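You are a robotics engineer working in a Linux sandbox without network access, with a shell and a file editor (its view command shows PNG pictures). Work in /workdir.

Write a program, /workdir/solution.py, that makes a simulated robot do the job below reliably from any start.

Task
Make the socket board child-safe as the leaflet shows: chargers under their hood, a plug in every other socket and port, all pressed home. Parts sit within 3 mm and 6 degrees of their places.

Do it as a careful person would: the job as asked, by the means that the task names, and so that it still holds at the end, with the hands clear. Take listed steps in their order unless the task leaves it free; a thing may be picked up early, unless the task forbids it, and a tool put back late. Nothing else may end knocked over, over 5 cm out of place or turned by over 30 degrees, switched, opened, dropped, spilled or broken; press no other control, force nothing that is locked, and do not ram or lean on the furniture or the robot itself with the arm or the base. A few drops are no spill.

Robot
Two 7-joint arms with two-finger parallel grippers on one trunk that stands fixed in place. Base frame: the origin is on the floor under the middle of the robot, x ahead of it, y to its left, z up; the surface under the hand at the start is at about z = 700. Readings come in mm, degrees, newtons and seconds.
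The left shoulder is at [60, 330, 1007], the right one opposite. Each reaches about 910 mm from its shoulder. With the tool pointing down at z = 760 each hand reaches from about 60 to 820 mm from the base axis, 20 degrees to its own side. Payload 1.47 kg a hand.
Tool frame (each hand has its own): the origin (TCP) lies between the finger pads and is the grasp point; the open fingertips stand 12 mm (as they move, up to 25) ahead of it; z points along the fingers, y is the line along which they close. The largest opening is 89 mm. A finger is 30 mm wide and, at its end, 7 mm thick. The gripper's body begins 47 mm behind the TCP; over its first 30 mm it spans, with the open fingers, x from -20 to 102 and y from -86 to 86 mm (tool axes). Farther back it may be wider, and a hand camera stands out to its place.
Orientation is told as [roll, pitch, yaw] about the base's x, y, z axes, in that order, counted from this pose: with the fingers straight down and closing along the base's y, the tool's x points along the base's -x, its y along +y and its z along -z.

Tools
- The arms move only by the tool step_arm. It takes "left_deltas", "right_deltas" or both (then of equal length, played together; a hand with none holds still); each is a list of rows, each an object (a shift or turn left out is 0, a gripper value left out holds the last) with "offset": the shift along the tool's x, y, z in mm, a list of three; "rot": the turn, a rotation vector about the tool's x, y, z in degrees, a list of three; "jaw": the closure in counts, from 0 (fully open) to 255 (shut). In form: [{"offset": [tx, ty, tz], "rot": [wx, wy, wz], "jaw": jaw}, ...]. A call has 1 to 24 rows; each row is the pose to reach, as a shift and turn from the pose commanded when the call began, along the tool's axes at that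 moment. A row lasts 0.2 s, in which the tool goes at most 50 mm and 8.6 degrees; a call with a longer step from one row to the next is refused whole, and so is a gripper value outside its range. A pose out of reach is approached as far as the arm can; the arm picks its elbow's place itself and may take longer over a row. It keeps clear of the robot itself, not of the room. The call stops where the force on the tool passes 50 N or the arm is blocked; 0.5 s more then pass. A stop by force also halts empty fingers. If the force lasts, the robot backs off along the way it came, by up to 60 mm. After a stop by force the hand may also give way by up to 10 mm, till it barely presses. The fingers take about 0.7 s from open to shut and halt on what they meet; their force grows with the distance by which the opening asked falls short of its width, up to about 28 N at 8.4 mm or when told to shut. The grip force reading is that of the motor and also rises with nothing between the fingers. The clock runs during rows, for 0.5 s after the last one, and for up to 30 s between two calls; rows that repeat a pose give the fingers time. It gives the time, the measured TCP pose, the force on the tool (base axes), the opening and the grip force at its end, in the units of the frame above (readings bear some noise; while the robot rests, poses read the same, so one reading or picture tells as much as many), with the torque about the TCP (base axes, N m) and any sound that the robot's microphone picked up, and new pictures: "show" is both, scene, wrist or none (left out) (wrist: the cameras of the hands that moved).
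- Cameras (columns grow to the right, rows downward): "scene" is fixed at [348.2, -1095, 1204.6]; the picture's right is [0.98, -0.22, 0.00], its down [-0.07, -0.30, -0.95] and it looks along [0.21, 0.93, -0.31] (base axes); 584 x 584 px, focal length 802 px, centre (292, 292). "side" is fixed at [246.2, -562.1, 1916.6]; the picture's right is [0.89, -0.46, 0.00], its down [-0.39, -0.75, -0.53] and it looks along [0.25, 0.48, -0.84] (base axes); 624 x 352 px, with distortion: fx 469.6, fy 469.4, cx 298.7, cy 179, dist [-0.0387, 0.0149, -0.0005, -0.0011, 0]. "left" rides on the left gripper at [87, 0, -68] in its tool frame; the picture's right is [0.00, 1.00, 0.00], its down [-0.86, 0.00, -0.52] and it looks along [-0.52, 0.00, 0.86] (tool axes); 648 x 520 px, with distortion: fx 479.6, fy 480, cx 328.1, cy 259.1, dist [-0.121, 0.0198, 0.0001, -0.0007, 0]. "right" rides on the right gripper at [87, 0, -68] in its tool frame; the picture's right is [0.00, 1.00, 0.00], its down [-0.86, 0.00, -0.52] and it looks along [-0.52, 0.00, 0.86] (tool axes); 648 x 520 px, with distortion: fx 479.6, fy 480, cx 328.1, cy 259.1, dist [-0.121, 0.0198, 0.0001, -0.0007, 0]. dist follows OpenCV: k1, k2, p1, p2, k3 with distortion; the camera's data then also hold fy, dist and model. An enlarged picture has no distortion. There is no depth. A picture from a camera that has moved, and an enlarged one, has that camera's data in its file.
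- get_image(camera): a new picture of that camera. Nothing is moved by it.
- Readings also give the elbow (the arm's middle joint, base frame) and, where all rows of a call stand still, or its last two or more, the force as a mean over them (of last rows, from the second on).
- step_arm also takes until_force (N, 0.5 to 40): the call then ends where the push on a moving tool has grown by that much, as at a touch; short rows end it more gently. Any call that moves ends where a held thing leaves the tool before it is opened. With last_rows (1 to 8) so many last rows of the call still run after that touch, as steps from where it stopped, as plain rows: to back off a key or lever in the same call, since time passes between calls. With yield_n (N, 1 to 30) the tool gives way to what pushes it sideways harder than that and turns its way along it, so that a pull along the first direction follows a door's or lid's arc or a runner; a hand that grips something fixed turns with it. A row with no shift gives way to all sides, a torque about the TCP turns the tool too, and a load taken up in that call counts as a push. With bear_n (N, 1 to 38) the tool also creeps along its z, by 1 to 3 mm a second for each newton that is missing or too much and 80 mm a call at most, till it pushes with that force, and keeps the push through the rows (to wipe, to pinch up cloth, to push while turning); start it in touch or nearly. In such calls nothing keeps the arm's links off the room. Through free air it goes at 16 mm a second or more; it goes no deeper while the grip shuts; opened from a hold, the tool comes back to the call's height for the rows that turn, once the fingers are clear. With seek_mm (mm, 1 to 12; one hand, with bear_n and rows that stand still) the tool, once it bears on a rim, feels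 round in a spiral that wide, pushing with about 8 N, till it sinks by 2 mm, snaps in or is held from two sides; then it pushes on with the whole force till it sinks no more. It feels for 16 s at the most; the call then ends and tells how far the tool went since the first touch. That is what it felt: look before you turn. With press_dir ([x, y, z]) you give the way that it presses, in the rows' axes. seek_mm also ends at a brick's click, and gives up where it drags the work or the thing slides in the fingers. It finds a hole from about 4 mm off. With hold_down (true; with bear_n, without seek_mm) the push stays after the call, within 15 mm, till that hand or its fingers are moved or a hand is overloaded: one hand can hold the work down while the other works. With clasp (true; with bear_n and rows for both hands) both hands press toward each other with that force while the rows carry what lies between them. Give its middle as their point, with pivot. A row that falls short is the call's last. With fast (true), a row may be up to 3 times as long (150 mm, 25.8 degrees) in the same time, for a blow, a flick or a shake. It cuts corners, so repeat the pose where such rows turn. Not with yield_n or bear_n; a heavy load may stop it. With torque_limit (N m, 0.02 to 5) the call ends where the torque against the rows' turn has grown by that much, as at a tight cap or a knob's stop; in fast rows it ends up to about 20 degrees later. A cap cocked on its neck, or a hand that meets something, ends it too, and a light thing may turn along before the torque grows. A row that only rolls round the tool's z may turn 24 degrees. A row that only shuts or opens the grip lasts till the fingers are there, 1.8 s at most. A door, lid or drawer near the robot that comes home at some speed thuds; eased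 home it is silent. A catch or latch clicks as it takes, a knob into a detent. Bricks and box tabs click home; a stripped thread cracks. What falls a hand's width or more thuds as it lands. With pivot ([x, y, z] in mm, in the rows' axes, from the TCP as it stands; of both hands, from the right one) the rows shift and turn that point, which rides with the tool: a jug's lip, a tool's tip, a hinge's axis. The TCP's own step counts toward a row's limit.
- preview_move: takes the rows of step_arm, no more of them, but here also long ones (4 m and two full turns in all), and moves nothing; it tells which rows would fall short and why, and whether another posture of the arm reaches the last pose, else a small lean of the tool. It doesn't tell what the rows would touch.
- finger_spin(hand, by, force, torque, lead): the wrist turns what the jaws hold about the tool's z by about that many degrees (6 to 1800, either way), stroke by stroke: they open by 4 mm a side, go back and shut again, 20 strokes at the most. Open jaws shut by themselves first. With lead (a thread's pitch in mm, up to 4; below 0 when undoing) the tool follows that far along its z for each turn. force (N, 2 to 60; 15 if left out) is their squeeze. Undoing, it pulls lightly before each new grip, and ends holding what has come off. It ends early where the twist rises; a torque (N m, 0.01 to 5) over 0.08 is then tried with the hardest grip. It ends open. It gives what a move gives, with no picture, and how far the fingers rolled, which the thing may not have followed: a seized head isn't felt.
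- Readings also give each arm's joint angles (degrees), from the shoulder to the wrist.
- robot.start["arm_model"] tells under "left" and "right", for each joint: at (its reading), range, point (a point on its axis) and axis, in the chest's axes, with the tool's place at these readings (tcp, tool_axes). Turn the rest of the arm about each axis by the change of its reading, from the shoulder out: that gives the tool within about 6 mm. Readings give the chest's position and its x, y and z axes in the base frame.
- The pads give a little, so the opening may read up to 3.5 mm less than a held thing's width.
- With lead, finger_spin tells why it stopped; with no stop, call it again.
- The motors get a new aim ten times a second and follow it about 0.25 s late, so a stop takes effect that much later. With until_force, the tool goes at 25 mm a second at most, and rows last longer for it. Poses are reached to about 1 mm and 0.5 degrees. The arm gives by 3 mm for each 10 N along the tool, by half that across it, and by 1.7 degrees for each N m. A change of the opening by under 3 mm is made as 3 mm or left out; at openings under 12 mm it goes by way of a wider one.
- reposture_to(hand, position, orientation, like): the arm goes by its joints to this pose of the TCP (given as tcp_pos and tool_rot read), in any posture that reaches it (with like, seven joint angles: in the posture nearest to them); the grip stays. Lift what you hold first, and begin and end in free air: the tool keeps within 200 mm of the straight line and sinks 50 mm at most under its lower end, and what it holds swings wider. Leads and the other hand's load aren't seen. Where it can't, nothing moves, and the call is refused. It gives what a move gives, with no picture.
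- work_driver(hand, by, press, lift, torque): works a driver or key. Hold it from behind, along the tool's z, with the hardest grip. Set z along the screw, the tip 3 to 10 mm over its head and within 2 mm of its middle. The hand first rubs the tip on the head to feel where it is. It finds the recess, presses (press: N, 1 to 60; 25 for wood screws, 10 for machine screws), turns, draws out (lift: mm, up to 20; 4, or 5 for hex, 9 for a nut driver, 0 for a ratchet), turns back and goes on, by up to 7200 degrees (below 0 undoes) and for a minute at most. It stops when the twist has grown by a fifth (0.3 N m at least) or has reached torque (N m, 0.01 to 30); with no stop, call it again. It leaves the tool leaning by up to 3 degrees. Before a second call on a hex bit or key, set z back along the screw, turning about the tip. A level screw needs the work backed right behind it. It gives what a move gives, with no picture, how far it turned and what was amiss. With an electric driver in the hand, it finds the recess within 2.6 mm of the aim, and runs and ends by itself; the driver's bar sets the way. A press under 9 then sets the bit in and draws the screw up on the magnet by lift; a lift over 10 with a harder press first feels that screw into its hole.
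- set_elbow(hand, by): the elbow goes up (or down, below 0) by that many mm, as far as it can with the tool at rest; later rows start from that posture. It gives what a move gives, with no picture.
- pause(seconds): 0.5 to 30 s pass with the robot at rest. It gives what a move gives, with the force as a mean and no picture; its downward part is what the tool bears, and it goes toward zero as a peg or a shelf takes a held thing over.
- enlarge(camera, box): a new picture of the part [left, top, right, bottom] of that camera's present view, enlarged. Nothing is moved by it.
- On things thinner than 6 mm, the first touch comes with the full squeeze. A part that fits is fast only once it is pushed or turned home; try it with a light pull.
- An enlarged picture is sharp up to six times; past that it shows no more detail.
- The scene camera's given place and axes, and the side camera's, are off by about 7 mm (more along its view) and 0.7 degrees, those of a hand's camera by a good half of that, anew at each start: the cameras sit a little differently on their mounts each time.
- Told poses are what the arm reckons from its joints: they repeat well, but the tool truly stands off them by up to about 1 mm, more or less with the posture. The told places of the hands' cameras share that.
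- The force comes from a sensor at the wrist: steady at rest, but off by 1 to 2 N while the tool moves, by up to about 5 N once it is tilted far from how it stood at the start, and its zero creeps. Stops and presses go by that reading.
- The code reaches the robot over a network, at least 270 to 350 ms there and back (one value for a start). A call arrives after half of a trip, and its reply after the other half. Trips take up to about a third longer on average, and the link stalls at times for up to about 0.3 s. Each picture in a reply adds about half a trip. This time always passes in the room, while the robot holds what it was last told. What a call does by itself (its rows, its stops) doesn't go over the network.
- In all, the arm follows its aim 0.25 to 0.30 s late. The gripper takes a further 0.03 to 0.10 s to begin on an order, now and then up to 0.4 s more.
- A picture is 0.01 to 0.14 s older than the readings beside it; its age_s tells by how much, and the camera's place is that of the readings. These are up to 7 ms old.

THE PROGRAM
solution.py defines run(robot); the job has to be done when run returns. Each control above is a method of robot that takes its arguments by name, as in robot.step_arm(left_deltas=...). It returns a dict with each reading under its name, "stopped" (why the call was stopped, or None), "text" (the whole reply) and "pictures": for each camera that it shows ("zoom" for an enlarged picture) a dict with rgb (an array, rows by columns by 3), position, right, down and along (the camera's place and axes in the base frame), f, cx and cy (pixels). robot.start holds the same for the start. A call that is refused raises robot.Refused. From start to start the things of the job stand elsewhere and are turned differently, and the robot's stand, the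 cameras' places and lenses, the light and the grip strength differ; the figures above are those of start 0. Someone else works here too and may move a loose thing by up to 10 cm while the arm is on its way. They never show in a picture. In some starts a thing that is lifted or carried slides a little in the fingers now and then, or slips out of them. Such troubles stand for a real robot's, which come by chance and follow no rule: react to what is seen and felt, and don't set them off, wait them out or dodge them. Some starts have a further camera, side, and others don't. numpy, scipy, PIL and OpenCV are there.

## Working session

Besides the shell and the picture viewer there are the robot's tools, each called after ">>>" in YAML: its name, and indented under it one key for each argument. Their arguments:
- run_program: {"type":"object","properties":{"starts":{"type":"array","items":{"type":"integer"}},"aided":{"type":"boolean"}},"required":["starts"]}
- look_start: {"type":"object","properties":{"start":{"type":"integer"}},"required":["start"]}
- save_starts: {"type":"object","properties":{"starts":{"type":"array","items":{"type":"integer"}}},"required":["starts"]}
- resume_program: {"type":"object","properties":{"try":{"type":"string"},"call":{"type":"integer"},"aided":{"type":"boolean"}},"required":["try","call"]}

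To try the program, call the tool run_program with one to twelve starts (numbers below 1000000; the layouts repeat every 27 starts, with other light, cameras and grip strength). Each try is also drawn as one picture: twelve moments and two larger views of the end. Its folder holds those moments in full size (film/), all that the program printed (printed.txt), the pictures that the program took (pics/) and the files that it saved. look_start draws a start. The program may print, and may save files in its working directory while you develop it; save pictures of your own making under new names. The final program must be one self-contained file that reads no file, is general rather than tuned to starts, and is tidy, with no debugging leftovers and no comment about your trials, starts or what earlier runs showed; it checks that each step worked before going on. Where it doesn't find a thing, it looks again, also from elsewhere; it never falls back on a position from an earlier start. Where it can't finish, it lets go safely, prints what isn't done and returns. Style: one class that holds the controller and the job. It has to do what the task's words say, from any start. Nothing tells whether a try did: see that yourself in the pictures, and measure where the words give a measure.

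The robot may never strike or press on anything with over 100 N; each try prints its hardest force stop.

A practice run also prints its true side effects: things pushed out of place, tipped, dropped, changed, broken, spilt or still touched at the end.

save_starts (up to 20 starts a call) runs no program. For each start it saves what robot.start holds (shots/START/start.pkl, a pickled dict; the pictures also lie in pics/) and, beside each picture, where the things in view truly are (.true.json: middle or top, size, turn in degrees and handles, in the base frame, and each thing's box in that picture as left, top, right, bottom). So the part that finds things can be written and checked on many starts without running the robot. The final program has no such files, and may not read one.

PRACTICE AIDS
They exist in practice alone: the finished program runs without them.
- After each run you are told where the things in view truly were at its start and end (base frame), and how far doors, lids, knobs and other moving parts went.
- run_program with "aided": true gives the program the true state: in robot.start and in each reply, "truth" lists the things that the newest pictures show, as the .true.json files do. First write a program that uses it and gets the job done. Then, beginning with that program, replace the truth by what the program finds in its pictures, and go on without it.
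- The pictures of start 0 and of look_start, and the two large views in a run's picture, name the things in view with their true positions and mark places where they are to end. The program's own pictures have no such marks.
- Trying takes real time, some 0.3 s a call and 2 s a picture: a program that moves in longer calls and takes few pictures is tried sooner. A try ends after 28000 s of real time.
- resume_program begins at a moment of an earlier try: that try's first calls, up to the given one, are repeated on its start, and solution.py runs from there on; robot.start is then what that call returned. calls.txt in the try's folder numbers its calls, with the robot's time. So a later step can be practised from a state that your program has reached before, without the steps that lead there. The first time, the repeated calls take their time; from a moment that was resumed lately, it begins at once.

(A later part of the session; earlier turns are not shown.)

```bash
cd /workdir/dev; cat > ends.py <<'E'
import sys,glob,cv2,numpy as np
ims=[]
for d in sorted(glob.glob('/workdir/runs/%s_start*'%sys.argv[1])):
    f=sorted(glob.glob(d+'/film/11_*'))[0]; im=cv2.imread(f); h,w=im.shape[:2]
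    im=cv2.resize(im[int(h*.42):int(h*.80),int(w*.08):int(w*.92)],None,fx=1.3,fy=1.3,interpolation=cv2.INTER_CUBIC)
    cv2.putText(im,d.split('/')[-1],(4,20),0,.6,(0,255,255),2); ims.append(im)
while len(ims)%2: ims.append(ims[0]*0)
cv2.imwrite('m1.png',np.vstack([np.hstack(ims[i:i+2]) for i in range(0,len(ims),2)]))
E
python ends.py 021
```

```text
(no output)
```

View /workdir/dev/m1.png

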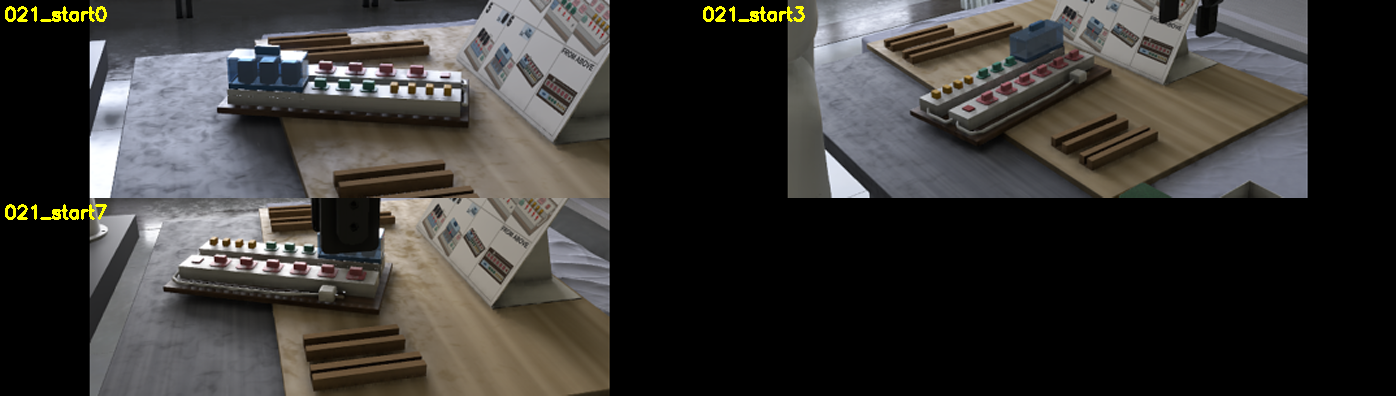

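```bash
cd /workdir; du -sh runs/021_start0; df -h /workdir | tail -1; cp dev/sol.py dev/sol_021.py; cp -r src dev/src_021
```

```text
254M	runs/021_start0
/dev/vda        252G  4.6G   77G   6% /
```

>>> run_program:
  starts: [28,29,31,32,33,35]

```text
start 28: the program ran to its end; ended at 1267 s after 738 calls; force stops 0; side effects: none; picture: runs/022_start28/film.png
truly, at the start (base frame, mm): socket board middle [663.0, 30.0, 740.0], turned -90.0 degrees; wall charger middle [536.0, 405.0, 747.0], turned -90.0 degrees; wall charger middle [600.0, 405.0, 747.0], turned -90.0 degrees; wall charger middle [664.0, 405.0, 747.0], turned -90.0 degrees; three-pin safety plug middle [525.0, 230.0, 732.0], turned -79.0 degrees; three-pin safety plug middle [726.0, 401.0, 732.0], turned -175.0 degrees; three-pin safety plug middle [696.0, 470.0, 732.0], turned -34.0 degrees; three-pin safety plug middle [829.0, 417.0, 732.0], turned 60.0 degrees; three-pin safety plug middle [664.0, 305.0, 735.0], turned -101.0 degrees; three-pin safety plug middle [595.0, 537.0, 716.0], turned 89.0 degrees; two-pin safety plug middle [550.0, -245.0, 735.0], turned -90.0 degrees; two-pin safety plug middle [605.0, -245.0, 735.0], turned -90.0 degrees; two-pin safety plug middle [660.0, -245.0, 735.0], turned -90.0 degrees; port plug middle [541.0, -320.0, 738.0], turned -90.0 degrees; port plug middle [587.0, -320.0, 738.0], turned -90.0 degrees; port plug middle [633.0, -320.0, 738.0], turned -90.0 degrees
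truly, at the end (base frame, mm): socket board middle [663.0, 30.0, 740.0], turned -90.0 degrees; wall charger middle [607.0, 200.0, 777.0], turned -90.0 degrees; wall charger middle [607.0, 122.0, 777.0], turned -90.0 degrees; wall charger middle [607.0, 161.0, 777.0], turned 90.0 degrees; three-pin safety plug middle [695.0, 190.0, 757.0], turned -90.0 degrees; three-pin safety plug middle [695.0, 22.0, 757.0], turned -90.0 degrees; three-pin safety plug middle [695.0, 134.0, 757.0], turned -90.0 degrees; three-pin safety plug middle [695.0, -34.0, 757.0], turned -90.0 degrees; three-pin safety plug middle [695.0, 78.0, 757.0], turned -90.0 degrees; three-pin safety plug middle [695.0, -90.0, 757.0], turned -90.0 degrees; two-pin safety plug middle [606.0, -14.0, 757.0], turned 90.0 degrees; two-pin safety plug middle [607.0, 28.0, 758.0], turned -90.0 degrees; two-pin safety plug middle [607.0, 70.0, 757.0], turned 90.0 degrees; port plug middle [606.0, -88.0, 760.0], turned -90.0 degrees; port plug middle [607.0, -148.0, 760.0], turned -89.0 degrees; port plug middle [606.0, -118.0, 760.0], turned 90.0 degrees
Setback: the three-pin plug is not where it was.
Setback: the hood is not to be made out in the fingers.
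All parts are seated.
time 1266.8 calls 739

start 29: the program ran to its end; ended at 1308 s after 816 calls; force stops 0; side effects: none; picture: runs/022_start29/film.png
truly, at the start (base frame, mm): socket board middle [529.0, 189.0, 738.0], turned 5.0 degrees; wall charger middle [536.0, 455.0, 747.0], turned -90.0 degrees; wall charger middle [600.0, 455.0, 747.0], turned -90.0 degrees; wall charger middle [664.0, 455.0, 747.0], turned -90.0 degrees; three-pin safety plug middle [533.0, 358.0, 735.0], turned -90.0 degrees; three-pin safety plug middle [629.0, 357.0, 735.0], turned -114.0 degrees; three-pin safety plug middle [800.0, 266.0, 732.0], turned 121.0 degrees; three-pin safety plug middle [868.0, 331.0, 731.0], turned -175.0 degrees; three-pin safety plug middle [722.0, 360.0, 735.0], turned 88.0 degrees; three-pin safety plug middle [804.0, 459.0, 732.0], turned -35.0 degrees; two-pin safety plug middle [550.0, -195.0, 735.0], turned -90.0 degrees; two-pin safety plug middle [605.0, -195.0, 735.0], turned -90.0 degrees; two-pin safety plug middle [660.0, -195.0, 735.0], turned -90.0 degrees; port plug middle [541.0, -270.0, 738.0], turned -90.0 degrees; port plug middle [587.0, -270.0, 738.0], turned -90.0 degrees; port plug middle [633.0, -270.0, 738.0], turned -90.0 degrees
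truly, at the end (base frame, mm): socket board middle [498.0, 190.0, 739.0], turned 5.0 degrees; wall charger middle [409.0, 125.0, 775.0], turned -175.0 degrees; wall charger middle [371.0, 123.0, 768.0], turned -174.0 degrees; wall charger middle [332.0, 119.0, 766.0], turned -174.0 degrees; three-pin safety plug middle [613.0, 233.0, 764.0], turned 5.0 degrees; three-pin safety plug middle [558.0, 228.0, 760.0], turned 5.0 degrees; three-pin safety plug middle [446.0, 218.0, 753.0], turned 5.0 degrees; three-pin safety plug middle [335.0, 207.0, 745.0], turned 5.0 degrees; three-pin safety plug middle [502.0, 223.0, 756.0], turned 5.0 degrees; three-pin safety plug middle [391.0, 213.0, 749.0], turned 5.0 degrees; two-pin safety plug middle [546.0, 138.0, 760.0], turned -175.0 degrees; two-pin safety plug middle [504.0, 135.0, 757.0], turned -175.0 degrees; two-pin safety plug middle [462.0, 131.0, 754.0], turned -175.0 degrees; port plug middle [589.0, 142.0, 765.0], turned 5.0 degrees; port plug middle [619.0, 145.0, 767.0], turned 5.0 degrees; port plug middle [649.0, 148.0, 769.0], turned 6.0 degrees
Setback: the three-pin plug does not go in.
Setback: the move was stopped: stopped in row 8 (right hand): the held thing left the tool; the commanded pose is now the measured one.
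Setback: the fingers did not close on the hood as planned.
All parts are seated.
time 1308.0 calls 817

start 31: the program ran to its end; ended at 1374 s after 832 calls; force stops 0; side effects: none; picture: runs/022_start31/film.png
truly, at the start (base frame, mm): socket board middle [562.0, 36.0, 739.0], turned 156.0 degrees; wall charger middle [536.0, 355.0, 747.0], turned -90.0 degrees; wall charger middle [600.0, 355.0, 747.0], turned -90.0 degrees; wall charger middle [664.0, 355.0, 747.0], turned -90.0 degrees; three-pin safety plug middle [570.0, 257.0, 735.0], turned 152.0 degrees; three-pin safety plug middle [555.0, 481.0, 716.0], turned -68.0 degrees; three-pin safety plug middle [804.0, 384.0, 732.0], turned 80.0 degrees; three-pin safety plug middle [849.0, 96.0, 732.0], turned 89.0 degrees; three-pin safety plug middle [743.0, 307.0, 731.0], turned -28.0 degrees; three-pin safety plug middle [846.0, 290.0, 733.0], turned 105.0 degrees; two-pin safety plug middle [550.0, -295.0, 735.0], turned -90.0 degrees; two-pin safety plug middle [605.0, -295.0, 735.0], turned -90.0 degrees; two-pin safety plug middle [660.0, -295.0, 735.0], turned -90.0 degrees; port plug middle [541.0, -370.0, 738.0], turned -90.0 degrees; port plug middle [587.0, -370.0, 738.0], turned -90.0 degrees; port plug middle [633.0, -370.0, 738.0], turned -90.0 degrees
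truly, at the end (base frame, mm): socket board middle [558.0, 35.0, 739.0], turned 156.0 degrees; wall charger middle [736.0, 17.0, 778.0], turned -24.0 degrees; wall charger middle [700.0, 32.0, 777.0], turned 156.0 degrees; wall charger middle [665.0, 49.0, 777.0], turned -24.0 degrees; three-pin safety plug middle [691.0, -59.0, 757.0], turned 156.0 degrees; three-pin safety plug middle [640.0, -37.0, 757.0], turned 156.0 degrees; three-pin safety plug middle [537.0, 9.0, 756.0], turned 156.0 degrees; three-pin safety plug middle [435.0, 55.0, 755.0], turned 156.0 degrees; three-pin safety plug middle [589.0, -14.0, 756.0], turned 156.0 degrees; three-pin safety plug middle [486.0, 32.0, 755.0], turned 156.0 degrees; two-pin safety plug middle [617.0, 70.0, 757.0], turned 156.0 degrees; two-pin safety plug middle [579.0, 87.0, 756.0], turned 156.0 degrees; two-pin safety plug middle [541.0, 104.0, 756.0], turned 156.0 degrees; port plug middle [500.0, 122.0, 758.0], turned -24.0 degrees; port plug middle [473.0, 134.0, 758.0], turned -24.0 degrees; port plug middle [418.0, 159.0, 757.0], turned -24.0 degrees
Setback: the move was stopped: stopped in row 7 (right hand): the held thing left the tool; the commanded pose is now the measured one.
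Setback: the board is not where it was.
Setback: the hood is not to be made out in the fingers.
Setback: the hood is not to be made out in the fingers.
All parts are seated.
time 1374.2 calls 833

start 32: the program ran to its end; ended at 1054 s after 628 calls; force stops 0; side effects: none; picture: runs/022_start32/film.png
truly, at the start (base frame, mm): socket board middle [530.0, -5.0, 738.0], turned 156.0 degrees; wall charger middle [536.0, 355.0, 747.0], turned -90.0 degrees; wall charger middle [600.0, 355.0, 747.0], turned -90.0 degrees; wall charger middle [664.0, 355.0, 747.0], turned -90.0 degrees; three-pin safety plug middle [832.0, 116.0, 732.0], turned -132.0 degrees; three-pin safety plug middle [680.0, 421.0, 732.0], turned 13.0 degrees; three-pin safety plug middle [654.0, 202.0, 731.0], turned -78.0 degrees; three-pin safety plug middle [704.0, 258.0, 735.0], turned -90.0 degrees; three-pin safety plug middle [779.0, 358.0, 732.0], turned 100.0 degrees; three-pin safety plug middle [847.0, 322.0, 732.0], turned -142.0 degrees; two-pin safety plug middle [550.0, -295.0, 735.0], turned -90.0 degrees; two-pin safety plug middle [605.0, -295.0, 735.0], turned -90.0 degrees; two-pin safety plug middle [660.0, -295.0, 735.0], turned -90.0 degrees; port plug middle [541.0, -370.0, 738.0], turned -90.0 degrees; port plug middle [587.0, -370.0, 738.0], turned -90.0 degrees; port plug middle [633.0, -370.0, 738.0], turned -90.0 degrees
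truly, at the end (base frame, mm): socket board middle [528.0, -3.0, 738.0], turned 157.0 degrees; wall charger middle [707.0, -18.0, 778.0], turned -23.0 degrees; wall charger middle [671.0, -3.0, 777.0], turned 157.0 degrees; wall charger middle [635.0, 12.0, 777.0], turned -23.0 degrees; three-pin safety plug middle [457.0, -8.0, 755.0], turned 157.0 degrees; three-pin safety plug middle [612.0, -73.0, 756.0], turned 157.0 degrees; three-pin safety plug middle [508.0, -30.0, 755.0], turned 157.0 degrees; three-pin safety plug middle [663.0, -95.0, 757.0], turned 157.0 degrees; three-pin safety plug middle [560.0, -51.0, 756.0], turned 157.0 degrees; three-pin safety plug middle [405.0, 14.0, 754.0], turned 157.0 degrees; two-pin safety plug middle [587.0, 33.0, 757.0], turned 157.0 degrees; two-pin safety plug middle [548.0, 49.0, 756.0], turned 157.0 degrees; two-pin safety plug middle [509.0, 65.0, 756.0], turned 157.0 degrees; port plug middle [469.0, 82.0, 758.0], turned -23.0 degrees; port plug middle [413.0, 106.0, 757.0], turned -22.0 degrees; port plug middle [441.0, 94.0, 758.0], turned 157.0 degrees
All parts are seated.
time 1053.5 calls 629

start 33: the program ran to its end; ended at 1170 s after 730 calls; force stops 0; side effects: none; picture: runs/022_start33/film.png
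truly, at the start (base frame, mm): socket board middle [578.0, -37.0, 740.0], turned -86.0 degrees; wall charger middle [536.0, 355.0, 747.0], turned -90.0 degrees; wall charger middle [600.0, 355.0, 747.0], turned -90.0 degrees; wall charger middle [664.0, 355.0, 747.0], turned -90.0 degrees; three-pin safety plug middle [771.0, 338.0, 732.0], turned -88.0 degrees; three-pin safety plug middle [846.0, 311.0, 732.0], turned 164.0 degrees; three-pin safety plug middle [573.0, 488.0, 717.0], turned 97.0 degrees; three-pin safety plug middle [765.0, 174.0, 732.0], turned -128.0 degrees; three-pin safety plug middle [839.0, 174.0, 732.0], turned -123.0 degrees; three-pin safety plug middle [695.0, 447.0, 717.0], turned 72.0 degrees; two-pin safety plug middle [550.0, -295.0, 735.0], turned -90.0 degrees; two-pin safety plug middle [605.0, -295.0, 735.0], turned -90.0 degrees; two-pin safety plug middle [660.0, -295.0, 735.0], turned -90.0 degrees; port plug middle [541.0, -370.0, 738.0], turned -90.0 degrees; port plug middle [587.0, -370.0, 738.0], turned -90.0 degrees; port plug middle [633.0, -370.0, 738.0], turned -90.0 degrees
truly, at the end (base frame, mm): socket board middle [573.0, -32.0, 740.0], turned -85.0 degrees; wall charger middle [509.0, 55.0, 776.0], turned -85.0 degrees; wall charger middle [503.0, 133.0, 776.0], turned -85.0 degrees; wall charger middle [506.0, 94.0, 776.0], turned 95.0 degrees; three-pin safety plug middle [615.0, -149.0, 758.0], turned -85.0 degrees; three-pin safety plug middle [610.0, -93.0, 758.0], turned -85.0 degrees; three-pin safety plug middle [601.0, 19.0, 757.0], turned -85.0 degrees; three-pin safety plug middle [596.0, 74.0, 757.0], turned -85.0 degrees; three-pin safety plug middle [592.0, 130.0, 757.0], turned -85.0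 degrees; three-pin safety plug middle [606.0, -37.0, 758.0], turned -85.0 degrees; two-pin safety plug middle [521.0, -80.0, 757.0], turned -85.0 degrees; two-pin safety plug middle [517.0, -39.0, 757.0], turned -85.0 degrees; two-pin safety plug middle [514.0, 3.0, 757.0], turned -85.0 degrees; port plug middle [532.0, -214.0, 760.0], turned -84.0 degrees; port plug middle [527.0, -154.0, 760.0], turned -85.0 degrees; port plug middle [529.0, -184.0, 760.0], turned -85.0 degrees
Setback: the three-pin plug is not to be made out in the fingers.
All parts are seated.
time 1169.8 calls 731

start 35: the program ran to its end; ended at 1329 s after 813 calls; force stops 0; side effects: none; picture: runs/022_start35/film.png
truly, at the start (base frame, mm): socket board middle [585.0, -61.0, 740.0], turned -101.0 degrees; wall charger middle [536.0, 305.0, 747.0], turned -90.0 degrees; wall charger middle [600.0, 305.0, 747.0], turned -90.0 degrees; wall charger middle [664.0, 305.0, 747.0], turned -90.0 degrees; three-pin safety plug middle [533.0, 208.0, 735.0], turned -90.0 degrees; three-pin safety plug middle [880.0, 272.0, 732.0], turned -36.0 degrees; three-pin safety plug middle [677.0, 389.0, 717.0], turned 109.0 degrees; three-pin safety plug middle [756.0, 207.0, 735.0], turned -150.0 degrees; three-pin safety plug middle [564.0, 396.0, 717.0], turned 4.0 degrees; three-pin safety plug middle [789.0, 53.0, 732.0], turned 68.0 degrees; two-pin safety plug middle [550.0, -345.0, 735.0], turned -90.0 degrees; two-pin safety plug middle [605.0, -345.0, 735.0], turned -90.0 degrees; two-pin safety plug middle [660.0, -345.0, 735.0], turned -90.0 degrees; port plug middle [541.0, -420.0, 738.0], turned -90.0 degrees; port plug middle [587.0, -420.0, 738.0],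 turned -90.0 degrees; port plug middle [633.0, -420.0, 738.0], turned -90.0 degrees
truly, at the end (base frame, mm): socket board middle [582.0, -62.0, 740.0], turned -102.0 degrees; wall charger middle [561.0, 116.0, 777.0], turned -101.0 degrees; wall charger middle [545.0, 40.0, 777.0], turned -101.0 degrees; wall charger middle [553.0, 78.0, 777.0], turned -102.0 degrees; three-pin safety plug middle [645.0, 89.0, 757.0], turned -102.0 degrees; three-pin safety plug middle [589.0, -186.0, 757.0], turned -102.0 degrees; three-pin safety plug middle [623.0, -21.0, 757.0], turned -102.0 degrees; three-pin safety plug middle [612.0, -76.0, 757.0], turned -102.0 degrees; three-pin safety plug middle [634.0, 34.0, 757.0], turned -102.0 degrees; three-pin safety plug middle [600.0, -131.0, 757.0], turned -102.0 degrees; two-pin safety plug middle [535.0, -11.0, 758.0], turned -102.0 degrees; two-pin safety plug middle [526.0, -52.0, 757.0], turned 79.0 degrees; two-pin safety plug middle [518.0, -93.0, 758.0], turned 78.0 degrees; port plug middle [509.0, -137.0, 760.0], turned -102.0 degrees; port plug middle [503.0, -166.0, 760.0], turned 78.0 degrees; port plug middle [497.0, -195.0, 760.0], turned 78.0 degrees
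Setback: the port plug does not go in.
Setback: the port plug does not go in.
Setback: no free seat can be reached with the port plug held so.
Setback: the fingers did not close on the hood as planned.
Setback: the fingers did not close on the hood as planned.
Setback: the fingers did not close on the hood as planned.
aborted
time 1328.6 calls 814
```

```bash
cd /workdir/dev; python sm.py 022 2>&1 | grep -E '^#|!!|seek|S[2-9]|NOROUTE|bl|hood|STOP|pop' | cut -c1-330; python ends.py 022
```

```text
# 022_start28
54 three i.99/t1 L:w12,p0>0 seek snap S0.7/.00 
89 three i.25/t43 !!@95 the three-pin plug is not where it was!! L53431 
252 three i.93/t131 L:w36,p105>N i.86/t60 L:w24,p23>5 seek snap S0.8/.00 
377 two-p i.88/t1 R:w12,p0>0 bl snap S0.8/.99 
411 port i.87/t0 R:w13,p0>1 h.99(-3,2|-0)@424 seek S-1.4/.00 
447 port i.84/t5 R:w13,p0>3 h.65(0,1|-1)@460 seek S-1.4/.00 
483 port i.84/t5 R:w18,p0>2 h.00(-1,-1|3)@496 seek S-0.8/.00 
585 charg i.89/t1 L:w28,p0>2 seek snap S-0.9/.98 
650 hood i.94/t90 R:w44,p23>0 h.18(-0,-2|3)@667 !!@667 the hood is not to be made out in the fingers!! STOP@668( hand): the held thing left the tool; the ) L00001 
691 hood i.92/t90 R:w44,p38>0 seek snap S1.0/.93
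# 022_start29
51 three i.84/t2 L:w12,p0>5 seek snap S0.2/.00 
84 three i.82/t2 L:w12,p0>4 seek snap S0.2/.99 
146 three i.94/t1 L:w24,p15>2 seek snap S0.3/.00 
214 three i.86/t60 L:w36,p90>N h.00(3,1|-0)@230 i.93/t59 L:w12,p8>0 !!@303 the three-pin plug does not go in!! 
381 two-p i.87/t1 R:w12,p0>1 STOP@396( hand): the held thing left the tool; the ) !!@396 the move was stopped: stopped in row 8 (right hand): the held thing left the tool; the commanded pose is now the measured one!! L02431 
512 port i.84/t5 R:w18,p15>1 h.90(2,-2|4)@525 seek S-1.2/.99 
549 port i.84/t6 R:w18,p23>2 h.00(0,-1|4)@569 seek S-0.9/.00 
589 port i.77/t3 R:w18,p30>3 seek S-1.0/.00 
725 hood i.94/t90 L:w44,p30,sk20>0 !!@744 the fingers did not close on the hood as planned!! 
744 hood i.93/t90 R:w56,p90>N i.45/t90 i.82/t90 L:w14,p23>0 snap bl bl S2.0/.49
# 022_start31
243 three i.93/t1 L:w24,p38>5 seek snap S1.1/.00 
311 two-p i.91/t0 R:w12,p0>1 h.96(3,-2|1)@333 seek snap S0.9/.00 
350 two-p i.88/t0 R:w12,p0>2 bl snap S1.0/.00 
416 port i.82/t1 R:w13,p0>2 STOP@431( hand): the held thing left the tool; the ) !!@431 the move was stopped: stopped in row 7 (right hand): the held thing left the tool; the commanded pose is now the measured one!! L00331 
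669 hood i.90/t90 R:w44,p38>0 bl !!@695 the board is not where it was!! 
701 hood i.88/t90 R:w44,p23,sk-10>0 h.20(-4,-3|0)@720 !!@720 the hood is not to be made out in the fingers!! STOP@723( hand): the held thing left the tool; the ) L00001 
744 hood i.89/t90 R:w44,p38,sk10>0 h.28(4,5|-10)@763 !!@763 the hood is not to be made out in the fingers!! 
769 hood i.87/t90 R:w74,p90>R i.88/t90 R:w44,p23>0 seek snap S0.9/.91
# 022_start32
317 two-p i.80/t1 R:w12,p0>2 bl snap S0.7/.00 
352 port i.84/t2 R:w13,p0>0 seek S-1.4/.00 
386 port i.88/t1 R:w13,p0>2 h.00(-0,3|-1)@403 seek S-1.3/.00 
584 hood i.94/t90 R:w44,p23>0 snap S0.7/.80
# 022_start33
48 three i.92/t179 L:w36,p150>N h.96(2,-4|0)@62 NOROUTE@64 h.00(-1,5|4)@69 i.98/t131 L:w36,p83>N i.88/t60 L:w24,p8>2 h.99(0,3|1)@122 seek snap S0.5/.00 
206 three i.93/t1 L:w24,p8>0 h.28(1,6|0)@222 !!@222 the three-pin plug is not to be made out in the fingers!! STOP@223(hand): the held thing left the tool; the c) L33431 
464 port i.76/t2 R:w13,p0>3 seek S-1.1/.00 
497 port i.86/t5 R:w13,p0>1 seek S-1.1/.00 
530 port i.84/t5 R:w18,p0>2 h.00(2,-1|3)@543 h.68(-1,1|-1)@547 bl snap S0.2/.88 
559 port i.89/t5 R:w18,p0>0 h.00(1,-0|4)@572 bl seek snap S-0.5/.00 
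654 charg i.82/t1 L:w34,p0>1 seek snap S-1.2/.99 
691 hood i.91/t90 R:w44,p23>0 snap S-0.9/.99
# 022_start35
185 three i.00/t1 R:w12,p38>4 seek snap S1.0/.00 
356 port i.80/t3 R:w13,p0>0 h.00(-3,1|2)@369 seek snap S-1.4/.00 
399 port i.79/t4 R:w13,p0>2 !!@452 the port plug does not go in!! 
458 port i.86/t0 R:w13,p0>2 h.95(-3,2|-0)@471 !!@510 the port plug does not go in!! 
516 port i.85/t5 R:w13,p0>2 h.89(3,-2|-23)@529 !!@529 no free seat can be reached with the port plug held so!! 
733 hood i.81/t90 R:w56,p90>N i.85/t90 L:w14,p23,sk-20>0 !!@776 the fingers did not close on the hood as planned!! 
776 hood i.86/t90 L:w14,p23,sk-20>0 !!@794 the fingers did not close on the hood as planned!! 
794 hood i.85/t90 L:w14,p23,sk-20>0 !!@813 the fingers did not close on the hood as planned!!
```

View /workdir/dev/m1.png

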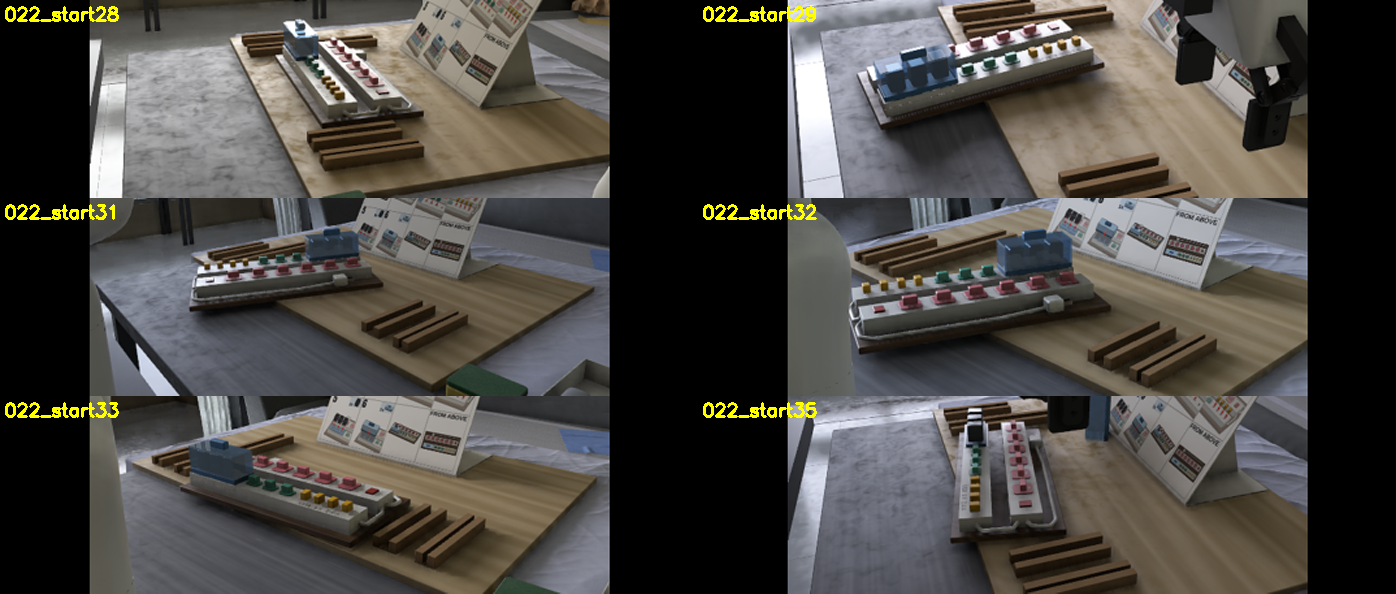

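```bash
cd /workdir/dev; cat tr.sh; ./tr.sh 022_start29 240 345 all | cut -c1-150
```

```text
#!/bin/bash
# tr.sh RUN FROM TO [all]: the trace between two calls
f=$(ls -d /workdir/runs/$1*)/trace.txt
awk -F'[][ ]' -v a=${2:-0} -v b=${3:-99999} '$2>=a && $2<=b' $f | if [ -z "$4" ]; then grep -v "bear\|\] board [0-9]\|engage\|line up"; else cat; fi | cut -c1-${W:-170}
[245 404] inspect three-pin plug [629.1, 1.5, 734.2] tilt 59 yaw 60 share 0.93
[245 404] plan left w 12.0 skew 0 seat 0 cost 2.8 pitch 8 end [362.8, 203.9, 754.4] tilt 1 tooltilt 7
[251 416] before the grasp three-pin plug [630.1, 2.1, 734.7] tilt 59 yaw 60 share 0.99
[255 422] in hand three-pin plug [630.2, 2.8, 774.5] tilt 60 yaw 60 share 1.00 moved [0.7, -0.2, 0.9] [0.2, 0.4, 0.1]
[258 427] board 0.96 236/102 [-0.67, 0.03, 0.04] [-0.0, -0.04, 0.06]
[259 427] in hand three-pin plug [360.1, 203.1, 803.2] tilt 0 yaw 6 share 1.00 moved [-0.1, 0.1, -0.2] [0.1, -0.0, 0.1]
[261 430] board 0.96 228/90 [0.03, -0.07, -0.08] [0.0, 0.01, -0.03]
[262 430] in hand three-pin plug [360.5, 203.0, 780.6] tilt 1 yaw 6 share 1.00 moved [-0.2, 0.0, 0.3] [0.0, -0.0, -0.0]
[262 430] board 1.00 22/22 [0.0, -0.04, -0.03] [-0.0, -0.0, 0.01]
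[262 430] line up 0.3 0.4
[263 434] STOP stopped in row 8 (left hand): the force on the tool changed by as much as was asked; the commanded pose now lies on the row's line, as 
[263 434] engage [1.2, -0.4, -2.9] [1.6, 1.5, 0.0]
[264 435] bear 3.0 [-0.1, -0.0, -0.6] [1.5, -0.3, 2.7] None
[264 435] engage [1.2, -0.2, -4.8] [1.5, -0.3, 2.7]
[264 435] engage [1.2, -0.2, -4.8] [1.5, -0.3, 2.7]
[265 437] bear 5.6 [0.2, 0.2, -0.1] [-0.3, -1.7, 5.7] None
[266 439] bear 5.6 [0.4, 0.1, -0.0] [-0.2, -2.1, 5.6] None
[267 440] bear 5.6 [-0.1, -0.1, 0.1] [-0.8, 0.8, 13.8] None
[268 442] bear 5.6 [-0.2, 0.1, -0.3] [-9.7, 3.4, 36.6] None
[269 444] bear -12.0 [-0.3, -0.4, -0.1] [3.8, 1.0, 3.8] None
[270 445] bear -1.9 [0.1, 0.5, 0.4] [2.6, -0.6, 4.1] None
[271 447] bear -2.2 [0.1, -0.1, 0.2] [0.7, 0.1, 0.6] None
[273 449] in hand three-pin plug [360.4, 202.6, 790.0] tilt 1 yaw 6 share 0.99 moved [-0.2, -0.0, -0.3] [-0.1, 0.7, 0.1]
[275 451] board 0.95 228/95 [-3.63, 0.1, 0.02] [-0.02, 0.02, -0.45]
[276 451] in hand three-pin plug [360.0, 203.1, 781.9] tilt 1 yaw 6 share 1.00 moved [0.1, 0.0, -0.1] [-0.0, 0.1, -0.0]
[276 451] board 1.00 23/23 [0.0, -0.02, -0.02] [-0.0, -0.0, 0.01]
[276 451] line up 3.4 0.5
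[278 453] board 0.96 230/89 [0.16, -0.15, -0.17] [-0.0, 0.01, -0.06]
[279 453] in hand three-pin plug [357.0, 203.0, 781.7] tilt 1 yaw 6 share 0.98 moved [0.0, -0.0, -0.1] [-0.1, 0.0, -0.0]
[279 453] board 1.00 23/23 [0.0, -0.02, -0.03] [-0.0, -0.0, 0.0]
[279 453] line up 0.8 0.7
[280 457] engage [1.5, -0.4, -4.4] [2.0, 1.2, 2.5]
[280 457] engage [1.5, -0.4, -4.4] [2.0, 1.2, 2.5]
[280 457] engage [1.5, -0.4, -4.4] [2.0, 1.2, 2.5]
[281 459] bear 5.6 [-0.7, 0.3, 0.7] [0.9, 0.3, 4.5] None
[282 460] bear 5.6 [0.2, -0.1, 0.3] [0.6, -0.4, 4.5] None
[283 462] bear 5.6 [-0.1, -0.0, 0.0] [-0.5, -1.3, 10.5] None
[284 464] bear 5.6 [0.0, -0.1, 0.1] [-7.3, 2.6, 31.7] None
[285 465] bear -12.0 [-0.3, -0.3, 0.0] [3.7, -0.9, 3.5] None
[286 467] bear -1.7 [0.5, 0.6, 0.0] [1.9, -0.7, 3.9] None
[288 469] in hand three-pin plug [354.6, 204.6, 788.6] tilt 1 yaw 6 share 0.96 moved [-0.1, -0.0, -0.1] [0.4, -0.2, 0.1]
[290 471] board 0.95 228/92 [-2.89, 0.62, 0.11] [0.0, 0.02, -0.01]
[291 471] in hand three-pin plug [357.1, 204.1, 781.0] tilt 1 yaw 6 share 0.99 moved [0.0, 0.0, 0.0] [0.0, 0.6, -0.0]
[291 471] board 1.00 23/23 [0.0, -0.02, -0.02] [-0.0, -0.0, 0.0]
[291 471] line up 3.0 0.3
[293 473] board 0.96 229/90 [-0.16, 0.15, 0.07] [0.02, 0.0, 0.01]
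[294 473] in hand three-pin plug [354.4, 203.7, 781.4] tilt 1 yaw 6 share 0.99 moved [-0.0, 0.0, 0.0] [-0.0, 0.0, -0.0]
[294 473] board 1.00 22/22 [0.0, -0.01, -0.02] [-0.0, -0.0, 0.0]
[294 473] line up 0.8 0.3
[295 477] engage [1.6, 0.3, -4.0] [2.4, 0.4, 1.6]
[295 477] engage [1.6, 0.3, -4.0] [2.4, 0.4, 1.6]
[295 477] engage [1.6, 0.3, -4.0] [2.4, 0.4, 1.6]
[296 479] bear 5.6 [-0.1, -0.1, 0.0] [1.7, -0.2, 3.9] None
[297 480] bear 5.6 [0.0, -0.2, 0.0] [1.5, -1.8, 4.1] None
[298 482] bear 5.6 [0.3, 0.0, -0.0] [0.0, -1.1, 8.3] None
[299 484] bear 5.6 [0.1, 0.0, -0.2] [-7.1, 1.6, 30.3] None
[300 485] bear -12.0 [-0.2, -0.4, -0.2] [4.7, -0.1, 2.8] None
[301 487] bear -1.2 [-0.2, 0.7, 0.1] [2.9, 0.0, 3.4] None
[303 489] in hand three-pin plug [352.7, 204.4, 789.0] tilt 0 yaw 5 share 0.99 moved [-0.0, -0.0, -0.1] [0.1, -0.0, 0.0]
[303 489] SETBACK the three-pin plug does not go in
[310 503] === deliver three-pin plug [630.   2. 735.]
[321 520] inspect three-pin plug [628.9, 1.0, 734.4] tilt 60 yaw 60 share 0.83
[321 520] plan left w 12.0 skew 0 seat 0 cost 3.6 pitch 23 end [355.8, 205.0, 754.2] tilt 1 tooltilt 22
[326 530] before the grasp three-pin plug [629.3, 1.3, 734.8] tilt 60 yaw 60 share 1.00
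[330 536] in hand three-pin plug [629.2, 1.8, 775.0] tilt 60 yaw 60 share 1.00 moved [1.2, -0.1, 1.1] [0.2, 0.0, 0.3]
[333 541] board 0.93 191/100 [-3.66, 1.58, 0.27] [0.13, -0.12, -0.03]
[334 541] in hand three-pin plug [354.5, 203.5, 803.6] tilt 0 yaw 5 share 0.93 moved [0.6, -0.1, -1.2] [0.2, -0.2, 0.1]
[336 544] board 0.87 174/65 [0.16, -0.2, 0.17] [0.02, -0.01, 0.07]
[337 544] in hand three-pin plug [349.5, 204.9, 781.2] tilt 1 yaw 6 share 0.95 moved [-0.7, 0.1, 1.1] [0.1, 0.3, -0.0]
[337 544] board 0.65 15/22 [0.0, -0.07, 0.02] [0.0, 0.0, 0.01]
[337 544] line up 1.6 0.4
[338 547] engage [1.6, 0.4, -4.2] [2.1, 1.7, 1.3]
[338 547] engage [1.6, 0.4, -4.2] [2.1, 1.7, 1.3]
[338 547] engage [1.6, 0.4, -4.2] [2.1, 1.7, 1.3]
[339 549] bear 5.6 [0.1, 0.4, 0.3] [2.2, -0.7, 3.1] None
[340 551] bear 5.6 [0.3, 0.4, -0.0] [1.9, -2.2, 3.7] None
[341 552] bear 5.6 [0.2, -0.3, 0.1] [1.2, -2.2, 6.3] None
[342 554] bear 5.6 [-0.1, 0.2, 0.2] [-1.9, 0.9, 21.0] None
[343 556] bear 5.6 [-0.1, 0.2, 0.1] [-2.3, 1.2, 28.3] None
[344 557] bear 3.3 [0.3, -0.2, -0.1] [1.1, -2.7, 22.8] snap
[345 559] bear -12.0 [0.1, 0.5, 0.0] [2.8, -0.3, 2.7] None
```

```bash
cd /workdir/dev; ./tr.sh 022_start29 620 817 all | cut -c1-140 | grep -v "^\[[0-9 ]*\] board [01].[0-9]* [0-9/]* \[-\?0\.[0-9]*, -\?0\.[0-9]*, -\?0\.[0-9]*\]"
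```

```text
[620 981] bear -12.0 [-0.1, -0.0, -0.1] [0.9, 0.5, 15.0] None
[621 983] bear -9.8 [0.3, -0.7, 0.0] [-1.4, -0.5, 6.9] None
[622 985] bear -4.1 [0.6, -0.7, -0.1] [-0.2, 0.4, 3.2] None
[625 988] board 0.96 214/53 [-2.23, 0.9, 0.2] [0.02, -0.0, 1.17]
[626 988] seated port plug [685.8, 160.3, 762.9] tilt 1 yaw 6 share 1.00 [-0.12, 0.16, -1.03]
[626 988] === deliver charger [531. 454. 739.]
[627 994] straighten right [ 54.  58. -20.  65.  -6.  35.  45.]
[633 1002] inspect charger [535.3, 454.9, 755.4] tilt 0 yaw 91 share 0.78
[633 1002] plan left w 28.0 skew 0 seat 2 cost 0.5 pitch 0 end [418.1, 125.1, 763.2] tilt 1 tooltilt 1
[636 1008] before the grasp charger [535.7, 454.5, 754.9] tilt 1 yaw 90 share 0.94
[640 1015] in hand charger [535.4, 452.5, 794.4] tilt 1 yaw 90 share 1.00 moved [0.8, -0.0, 0.6] [0.4, 0.3, -0.1]
[643 1020] board 0.98 461/139 [1.43, -2.66, -0.22] [0.19, -0.05, 0.25]
[644 1020] in hand charger [415.3, 127.7, 820.8] tilt 2 yaw 7 share 0.93 moved [-1.3, 0.0, 1.4] [0.1, 1.4, -0.0]
[647 1023] in hand charger [418.1, 122.4, 804.5] tilt 1 yaw 7 share 0.99 moved [0.0, 0.0, -0.1] [0.1, -0.0, 0.1]
[647 1023] line up 0.8 0.5
[648 1026] engage [0.5, 0.6, -4.3] [1.6, 0.2, 0.5]
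[648 1026] engage [0.5, 0.6, -4.3] [1.6, 0.2, 0.5]
[648 1026] engage [0.5, 0.6, -4.3] [1.6, 0.2, 0.5]
[649 1028] bear 5.6 [0.4, -0.5, -0.6] [1.0, -1.2, 4.3] None
[650 1030] bear 5.6 [0.0, 0.4, 0.2] [-0.8, -0.5, 7.9] None
[651 1031] bear 5.6 [-0.0, -0.0, 0.2] [-0.1, -0.4, 11.2] None
[652 1033] bear 5.6 [-0.0, 0.2, -0.3] [-3.2, 0.2, 21.3] None
[653 1035] bear 5.6 [0.1, 0.2, -0.1] [-2.0, 0.4, 28.6] None
[654 1036] bear 3.1 [0.2, 0.7, -0.2] [-2.6, 1.0, 32.9] None
[655 1038] bear -12.0 [0.2, 0.3, -0.1] [2.7, -1.4, 8.6] None
[656 1040] bear -5.3 [0.2, -0.1, 0.1] [2.2, -1.1, 4.7] None
[657 1041] bear -2.6 [-0.3, -0.7, 0.2] [2.2, 0.0, 2.8] None
[660 1044] board 0.98 491/135 [-1.19, -0.09, -0.04] [0.0, -0.01, -0.69]
[661 1044] seated charger [417.5, 123.3, 784.0] tilt 1 yaw 7 share 0.89 [-0.02, 0.1, 1.57]
[661 1044] === deliver charger [597. 455. 739.]
[667 1053] inspect charger [598.8, 454.5, 754.4] tilt 1 yaw 90 share 0.69
[667 1053] plan left w 34.0 skew 0 seat 1 cost 0.7 pitch 0 end [379.1, 118.3, 762.2] tilt 1 tooltilt 1
[670 1058] before the grasp charger [599.5, 454.9, 754.1] tilt 1 yaw 90 share 0.80
[674 1064] in hand charger [598.6, 454.8, 794.1] tilt 1 yaw 90 share 0.88 moved [0.9, -0.1, 0.4] [0.0, 1.8, 0.0]
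[678 1069] in hand charger [377.8, 116.9, 823.5] tilt 1 yaw 7 share 0.77 moved [-0.3, -0.0, 0.1] [-0.0, 0.1, 0.1]
[681 1074] in hand charger [378.9, 117.8, 804.2] tilt 1 yaw 7 share 0.81 moved [1.7, -0.2, -1.3] [0.5, 0.5, -0.0]
[681 1074] line up 1.9 0.9
[682 1077] engage [0.9, -0.3, -2.5] [-0.5, 0.0, 3.1]
[683 1079] bear 3.0 [0.7, -0.7, 0.5] [3.6, 0.6, 1.2] None
[683 1079] engage [2.0, 1.2, -6.8] [3.6, 0.6, 1.2]
[683 1079] engage [2.0, 1.2, -6.8] [3.6, 0.6, 1.2]
[684 1081] bear 5.6 [-0.1, 0.6, -0.1] [1.2, -0.1, 4.6] None
[685 1082] bear 5.6 [0.1, -0.3, -0.0] [-0.4, -0.2, 10.2] None
[686 1084] bear 5.6 [0.3, -0.1, -0.0] [-0.6, -0.9, 15.5] None
[687 1086] bear 5.6 [0.1, 0.4, 0.1] [-3.0, 1.4, 26.5] None
[688 1087] bear 4.5 [-0.0, 0.3, 0.2] [1.2, -1.8, 20.4] snap
[689 1089] bear -12.0 [0.4, 0.5, -0.2] [2.8, -0.4, 2.9] None
[692 1092] board 0.98 325/70 [-1.74, 0.19, -0.24] [0.01, -0.02, -0.79]
[693 1092] seated charger [376.6, 119.9, 781.6] tilt 1 yaw 7 share 0.97 [0.08, 0.04, -0.22]
[693 1092] === deliver charger [664. 454. 755.]
[699 1100] inspect charger [663.1, 454.6, 754.9] tilt 1 yaw 90 share 0.81
[699 1100] plan left w 34.0 skew 0 seat 0 cost 0.5 pitch 0 end [337.9, 115.9, 761.6] tilt 1 tooltilt 1
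[702 1105] before the grasp charger [663.6, 455.0, 754.1] tilt 2 yaw 90 share 0.84
[706 1111] in hand charger [662.0, 454.2, 793.7] tilt 0 yaw 90 share 0.90 moved [0.4, -0.2, 0.2] [-0.0, 2.3, 0.2]
[710 1117] in hand charger [335.8, 116.3, 821.9] tilt 0 yaw 6 share 0.84 moved [-0.2, 0.0, 0.2] [-0.1, 0.1, -0.1]
[713 1120] in hand charger [336.1, 114.4, 803.2] tilt 0 yaw 6 share 0.86 moved [-0.1, 0.0, 0.1] [-0.0, -0.1, 0.0]
[713 1120] line up 1.0 0.1
[714 1123] engage [0.5, 0.1, -4.3] [2.4, -0.4, 0.5]
[714 1123] engage [0.5, 0.1, -4.3] [2.4, -0.4, 0.5]
[714 1123] engage [0.5, 0.1, -4.3] [2.4, -0.4, 0.5]
[715 1125] bear 5.6 [0.1, 0.2, -0.1] [2.0, -0.5, 0.7] None
[716 1127] bear 5.6 [0.1, 0.2, -0.0] [-0.7, -1.7, 5.2] None
[717 1128] bear 5.6 [0.2, -0.4, 0.1] [0.1, -1.5, 8.7] None
[718 1130] bear 5.6 [0.1, 0.3, 0.2] [-1.7, -0.5, 18.1] None
[719 1132] bear 5.6 [0.0, 0.5, 0.2] [-2.6, 0.9, 26.5] None
[720 1133] bear 4.5 [0.1, 0.5, -0.2] [1.6, -1.2, 21.8] snap
[721 1135] bear -12.0 [0.5, 0.3, -0.0] [2.0, -0.1, 2.3] None
[724 1138] board 0.99 200/39 [-1.65, 0.33, -0.18] [-0.01, 0.01, -0.6]
[725 1138] seated charger [335.5, 117.9, 781.1] tilt 0 yaw 6 share 0.97 [0.04, 0.11, -0.23]
[725 1138] === deliver hood [788. -61. 743.]
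[727 1145] straighten left [ 52.  -7. -16. 150.  -1.  41.  44.]
[735 1157] inspect hood [787.4, -59.9, 741.6] tilt 90 yaw 176 share 0.94
[735 1157] plan left w 44.0 skew 20 seat 0 cost 10.2 pitch 30 end [373.5, 121.6, 753.9] tilt 1 tooltilt 30
[736 1165] straighten right [   5.   27.   18.   89.   -3.   47. -132.]
[740 1172] before the grasp hood [789.0, -61.1, 742.9] tilt 90 yaw 176 share 1.00
[744 1180] SETBACK the fingers did not close on the hood as planned
[744 1180] === deliver hood [789. -61. 743.]
[745 1185] straighten left [   0.   68.   23.   65.   60.   39. -115.]
[756 1202] inspect hood [790.8, -79.8, 741.7] tilt 90 yaw 169 share 0.93
[756 1202] plan right w 56.6 skew 0 seat None cost 11.1 pitch 90 end [655.3, -25.4, 780.7] tilt 90 tooltilt 30
[760 1212] before the grasp hood [790.9, -78.1, 741.7] tilt 90 yaw 169 share 1.00
[764 1219] in hand hood [790.2, -78.7, 781.3] tilt 90 yaw 169 share 0.96 moved [0.7, -0.1, 0.3] [-0.1, 1.3, 0.3]
[769 1226] in hand hood [628.9, -39.9, 802.2] tilt 90 yaw 96 share 0.99 moved [0.9, 0.3, 0.0] [0.0, -0.7, -0.0]
[782 1249] inspect hood [630.5, -40.5, 785.2] tilt 90 yaw 34 share 0.45
[785 1254] inspect hood [629.7, -42.7, 781.5] tilt 90 yaw 85 share 0.82
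[785 1254] plan left w 14.0 skew 0 seat 0 cost 3.9 pitch 23 end [373.5, 121.6, 753.9] tilt 1 tooltilt 22
[786 1260] straighten right [ 4. 35. 21. 64. -1. 77. 23.]
[791 1267] before the grasp hood [630.9, -43.5, 781.2] tilt 89 yaw 42 share 1.00
[795 1275] in hand hood [631.1, -45.5, 820.9] tilt 90 yaw -42 share 0.98 moved [0.4, -0.5, 2.1] [1.2, 0.6, 0.1]
[799 1279] in hand hood [371.9, 121.4, 846.4] tilt 1 yaw 5 share 0.93 moved [0.3, 0.2, -0.9] [0.9, -0.2, -0.2]
[803 1285] in hand hood [371.5, 121.2, 796.8] tilt 1 yaw 5 share 0.97 moved [0.1, 0.1, -0.1] [0.1, -0.0, 0.0]
[803 1285] line up 0.6 0.3
[804 1288] STOP stopped in row 7 (left hand): the force on the tool changed by as much as was asked; the commanded pose now lies on the row'
[804 1288] engage [0.4, -0.3, -0.4] [-0.5, -0.2, 1.6]
[805 1290] bear 3.0 [-0.0, 0.1, -0.5] [1.9, 0.4, 0.1] None
[805 1290] engage [1.4, 0.6, -3.4] [1.9, 0.4, 0.1]
[805 1290] engage [1.4, 0.6, -3.4] [1.9, 0.4, 0.1]
[806 1291] bear 5.6 [-0.0, 0.5, -0.1] [1.9, 0.3, 0.5] None
[807 1293] bear 5.6 [0.1, 0.0, 0.3] [-0.7, -0.3, 8.2] None
[808 1295] bear 5.6 [0.2, 0.0, 0.0] [-2.7, -1.0, 16.3] None
[809 1296] bear 5.6 [-0.0, 0.1, 0.0] [-2.4, -1.0, 25.0] snap
[810 1298] bear -12.0 [-0.0, 0.2, 0.1] [2.9, -0.5, 0.4] None
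[813 1301] board lost
[814 1301] board lost
[814 1301] seated hood [372.5, 121.4, 785.4] tilt 1 yaw 6 share 0.49 [-0.07, -0.1, 1.97]
[816 1308] straighten left [ 45.   6. -21. 126.  16.  69.  21.]
```

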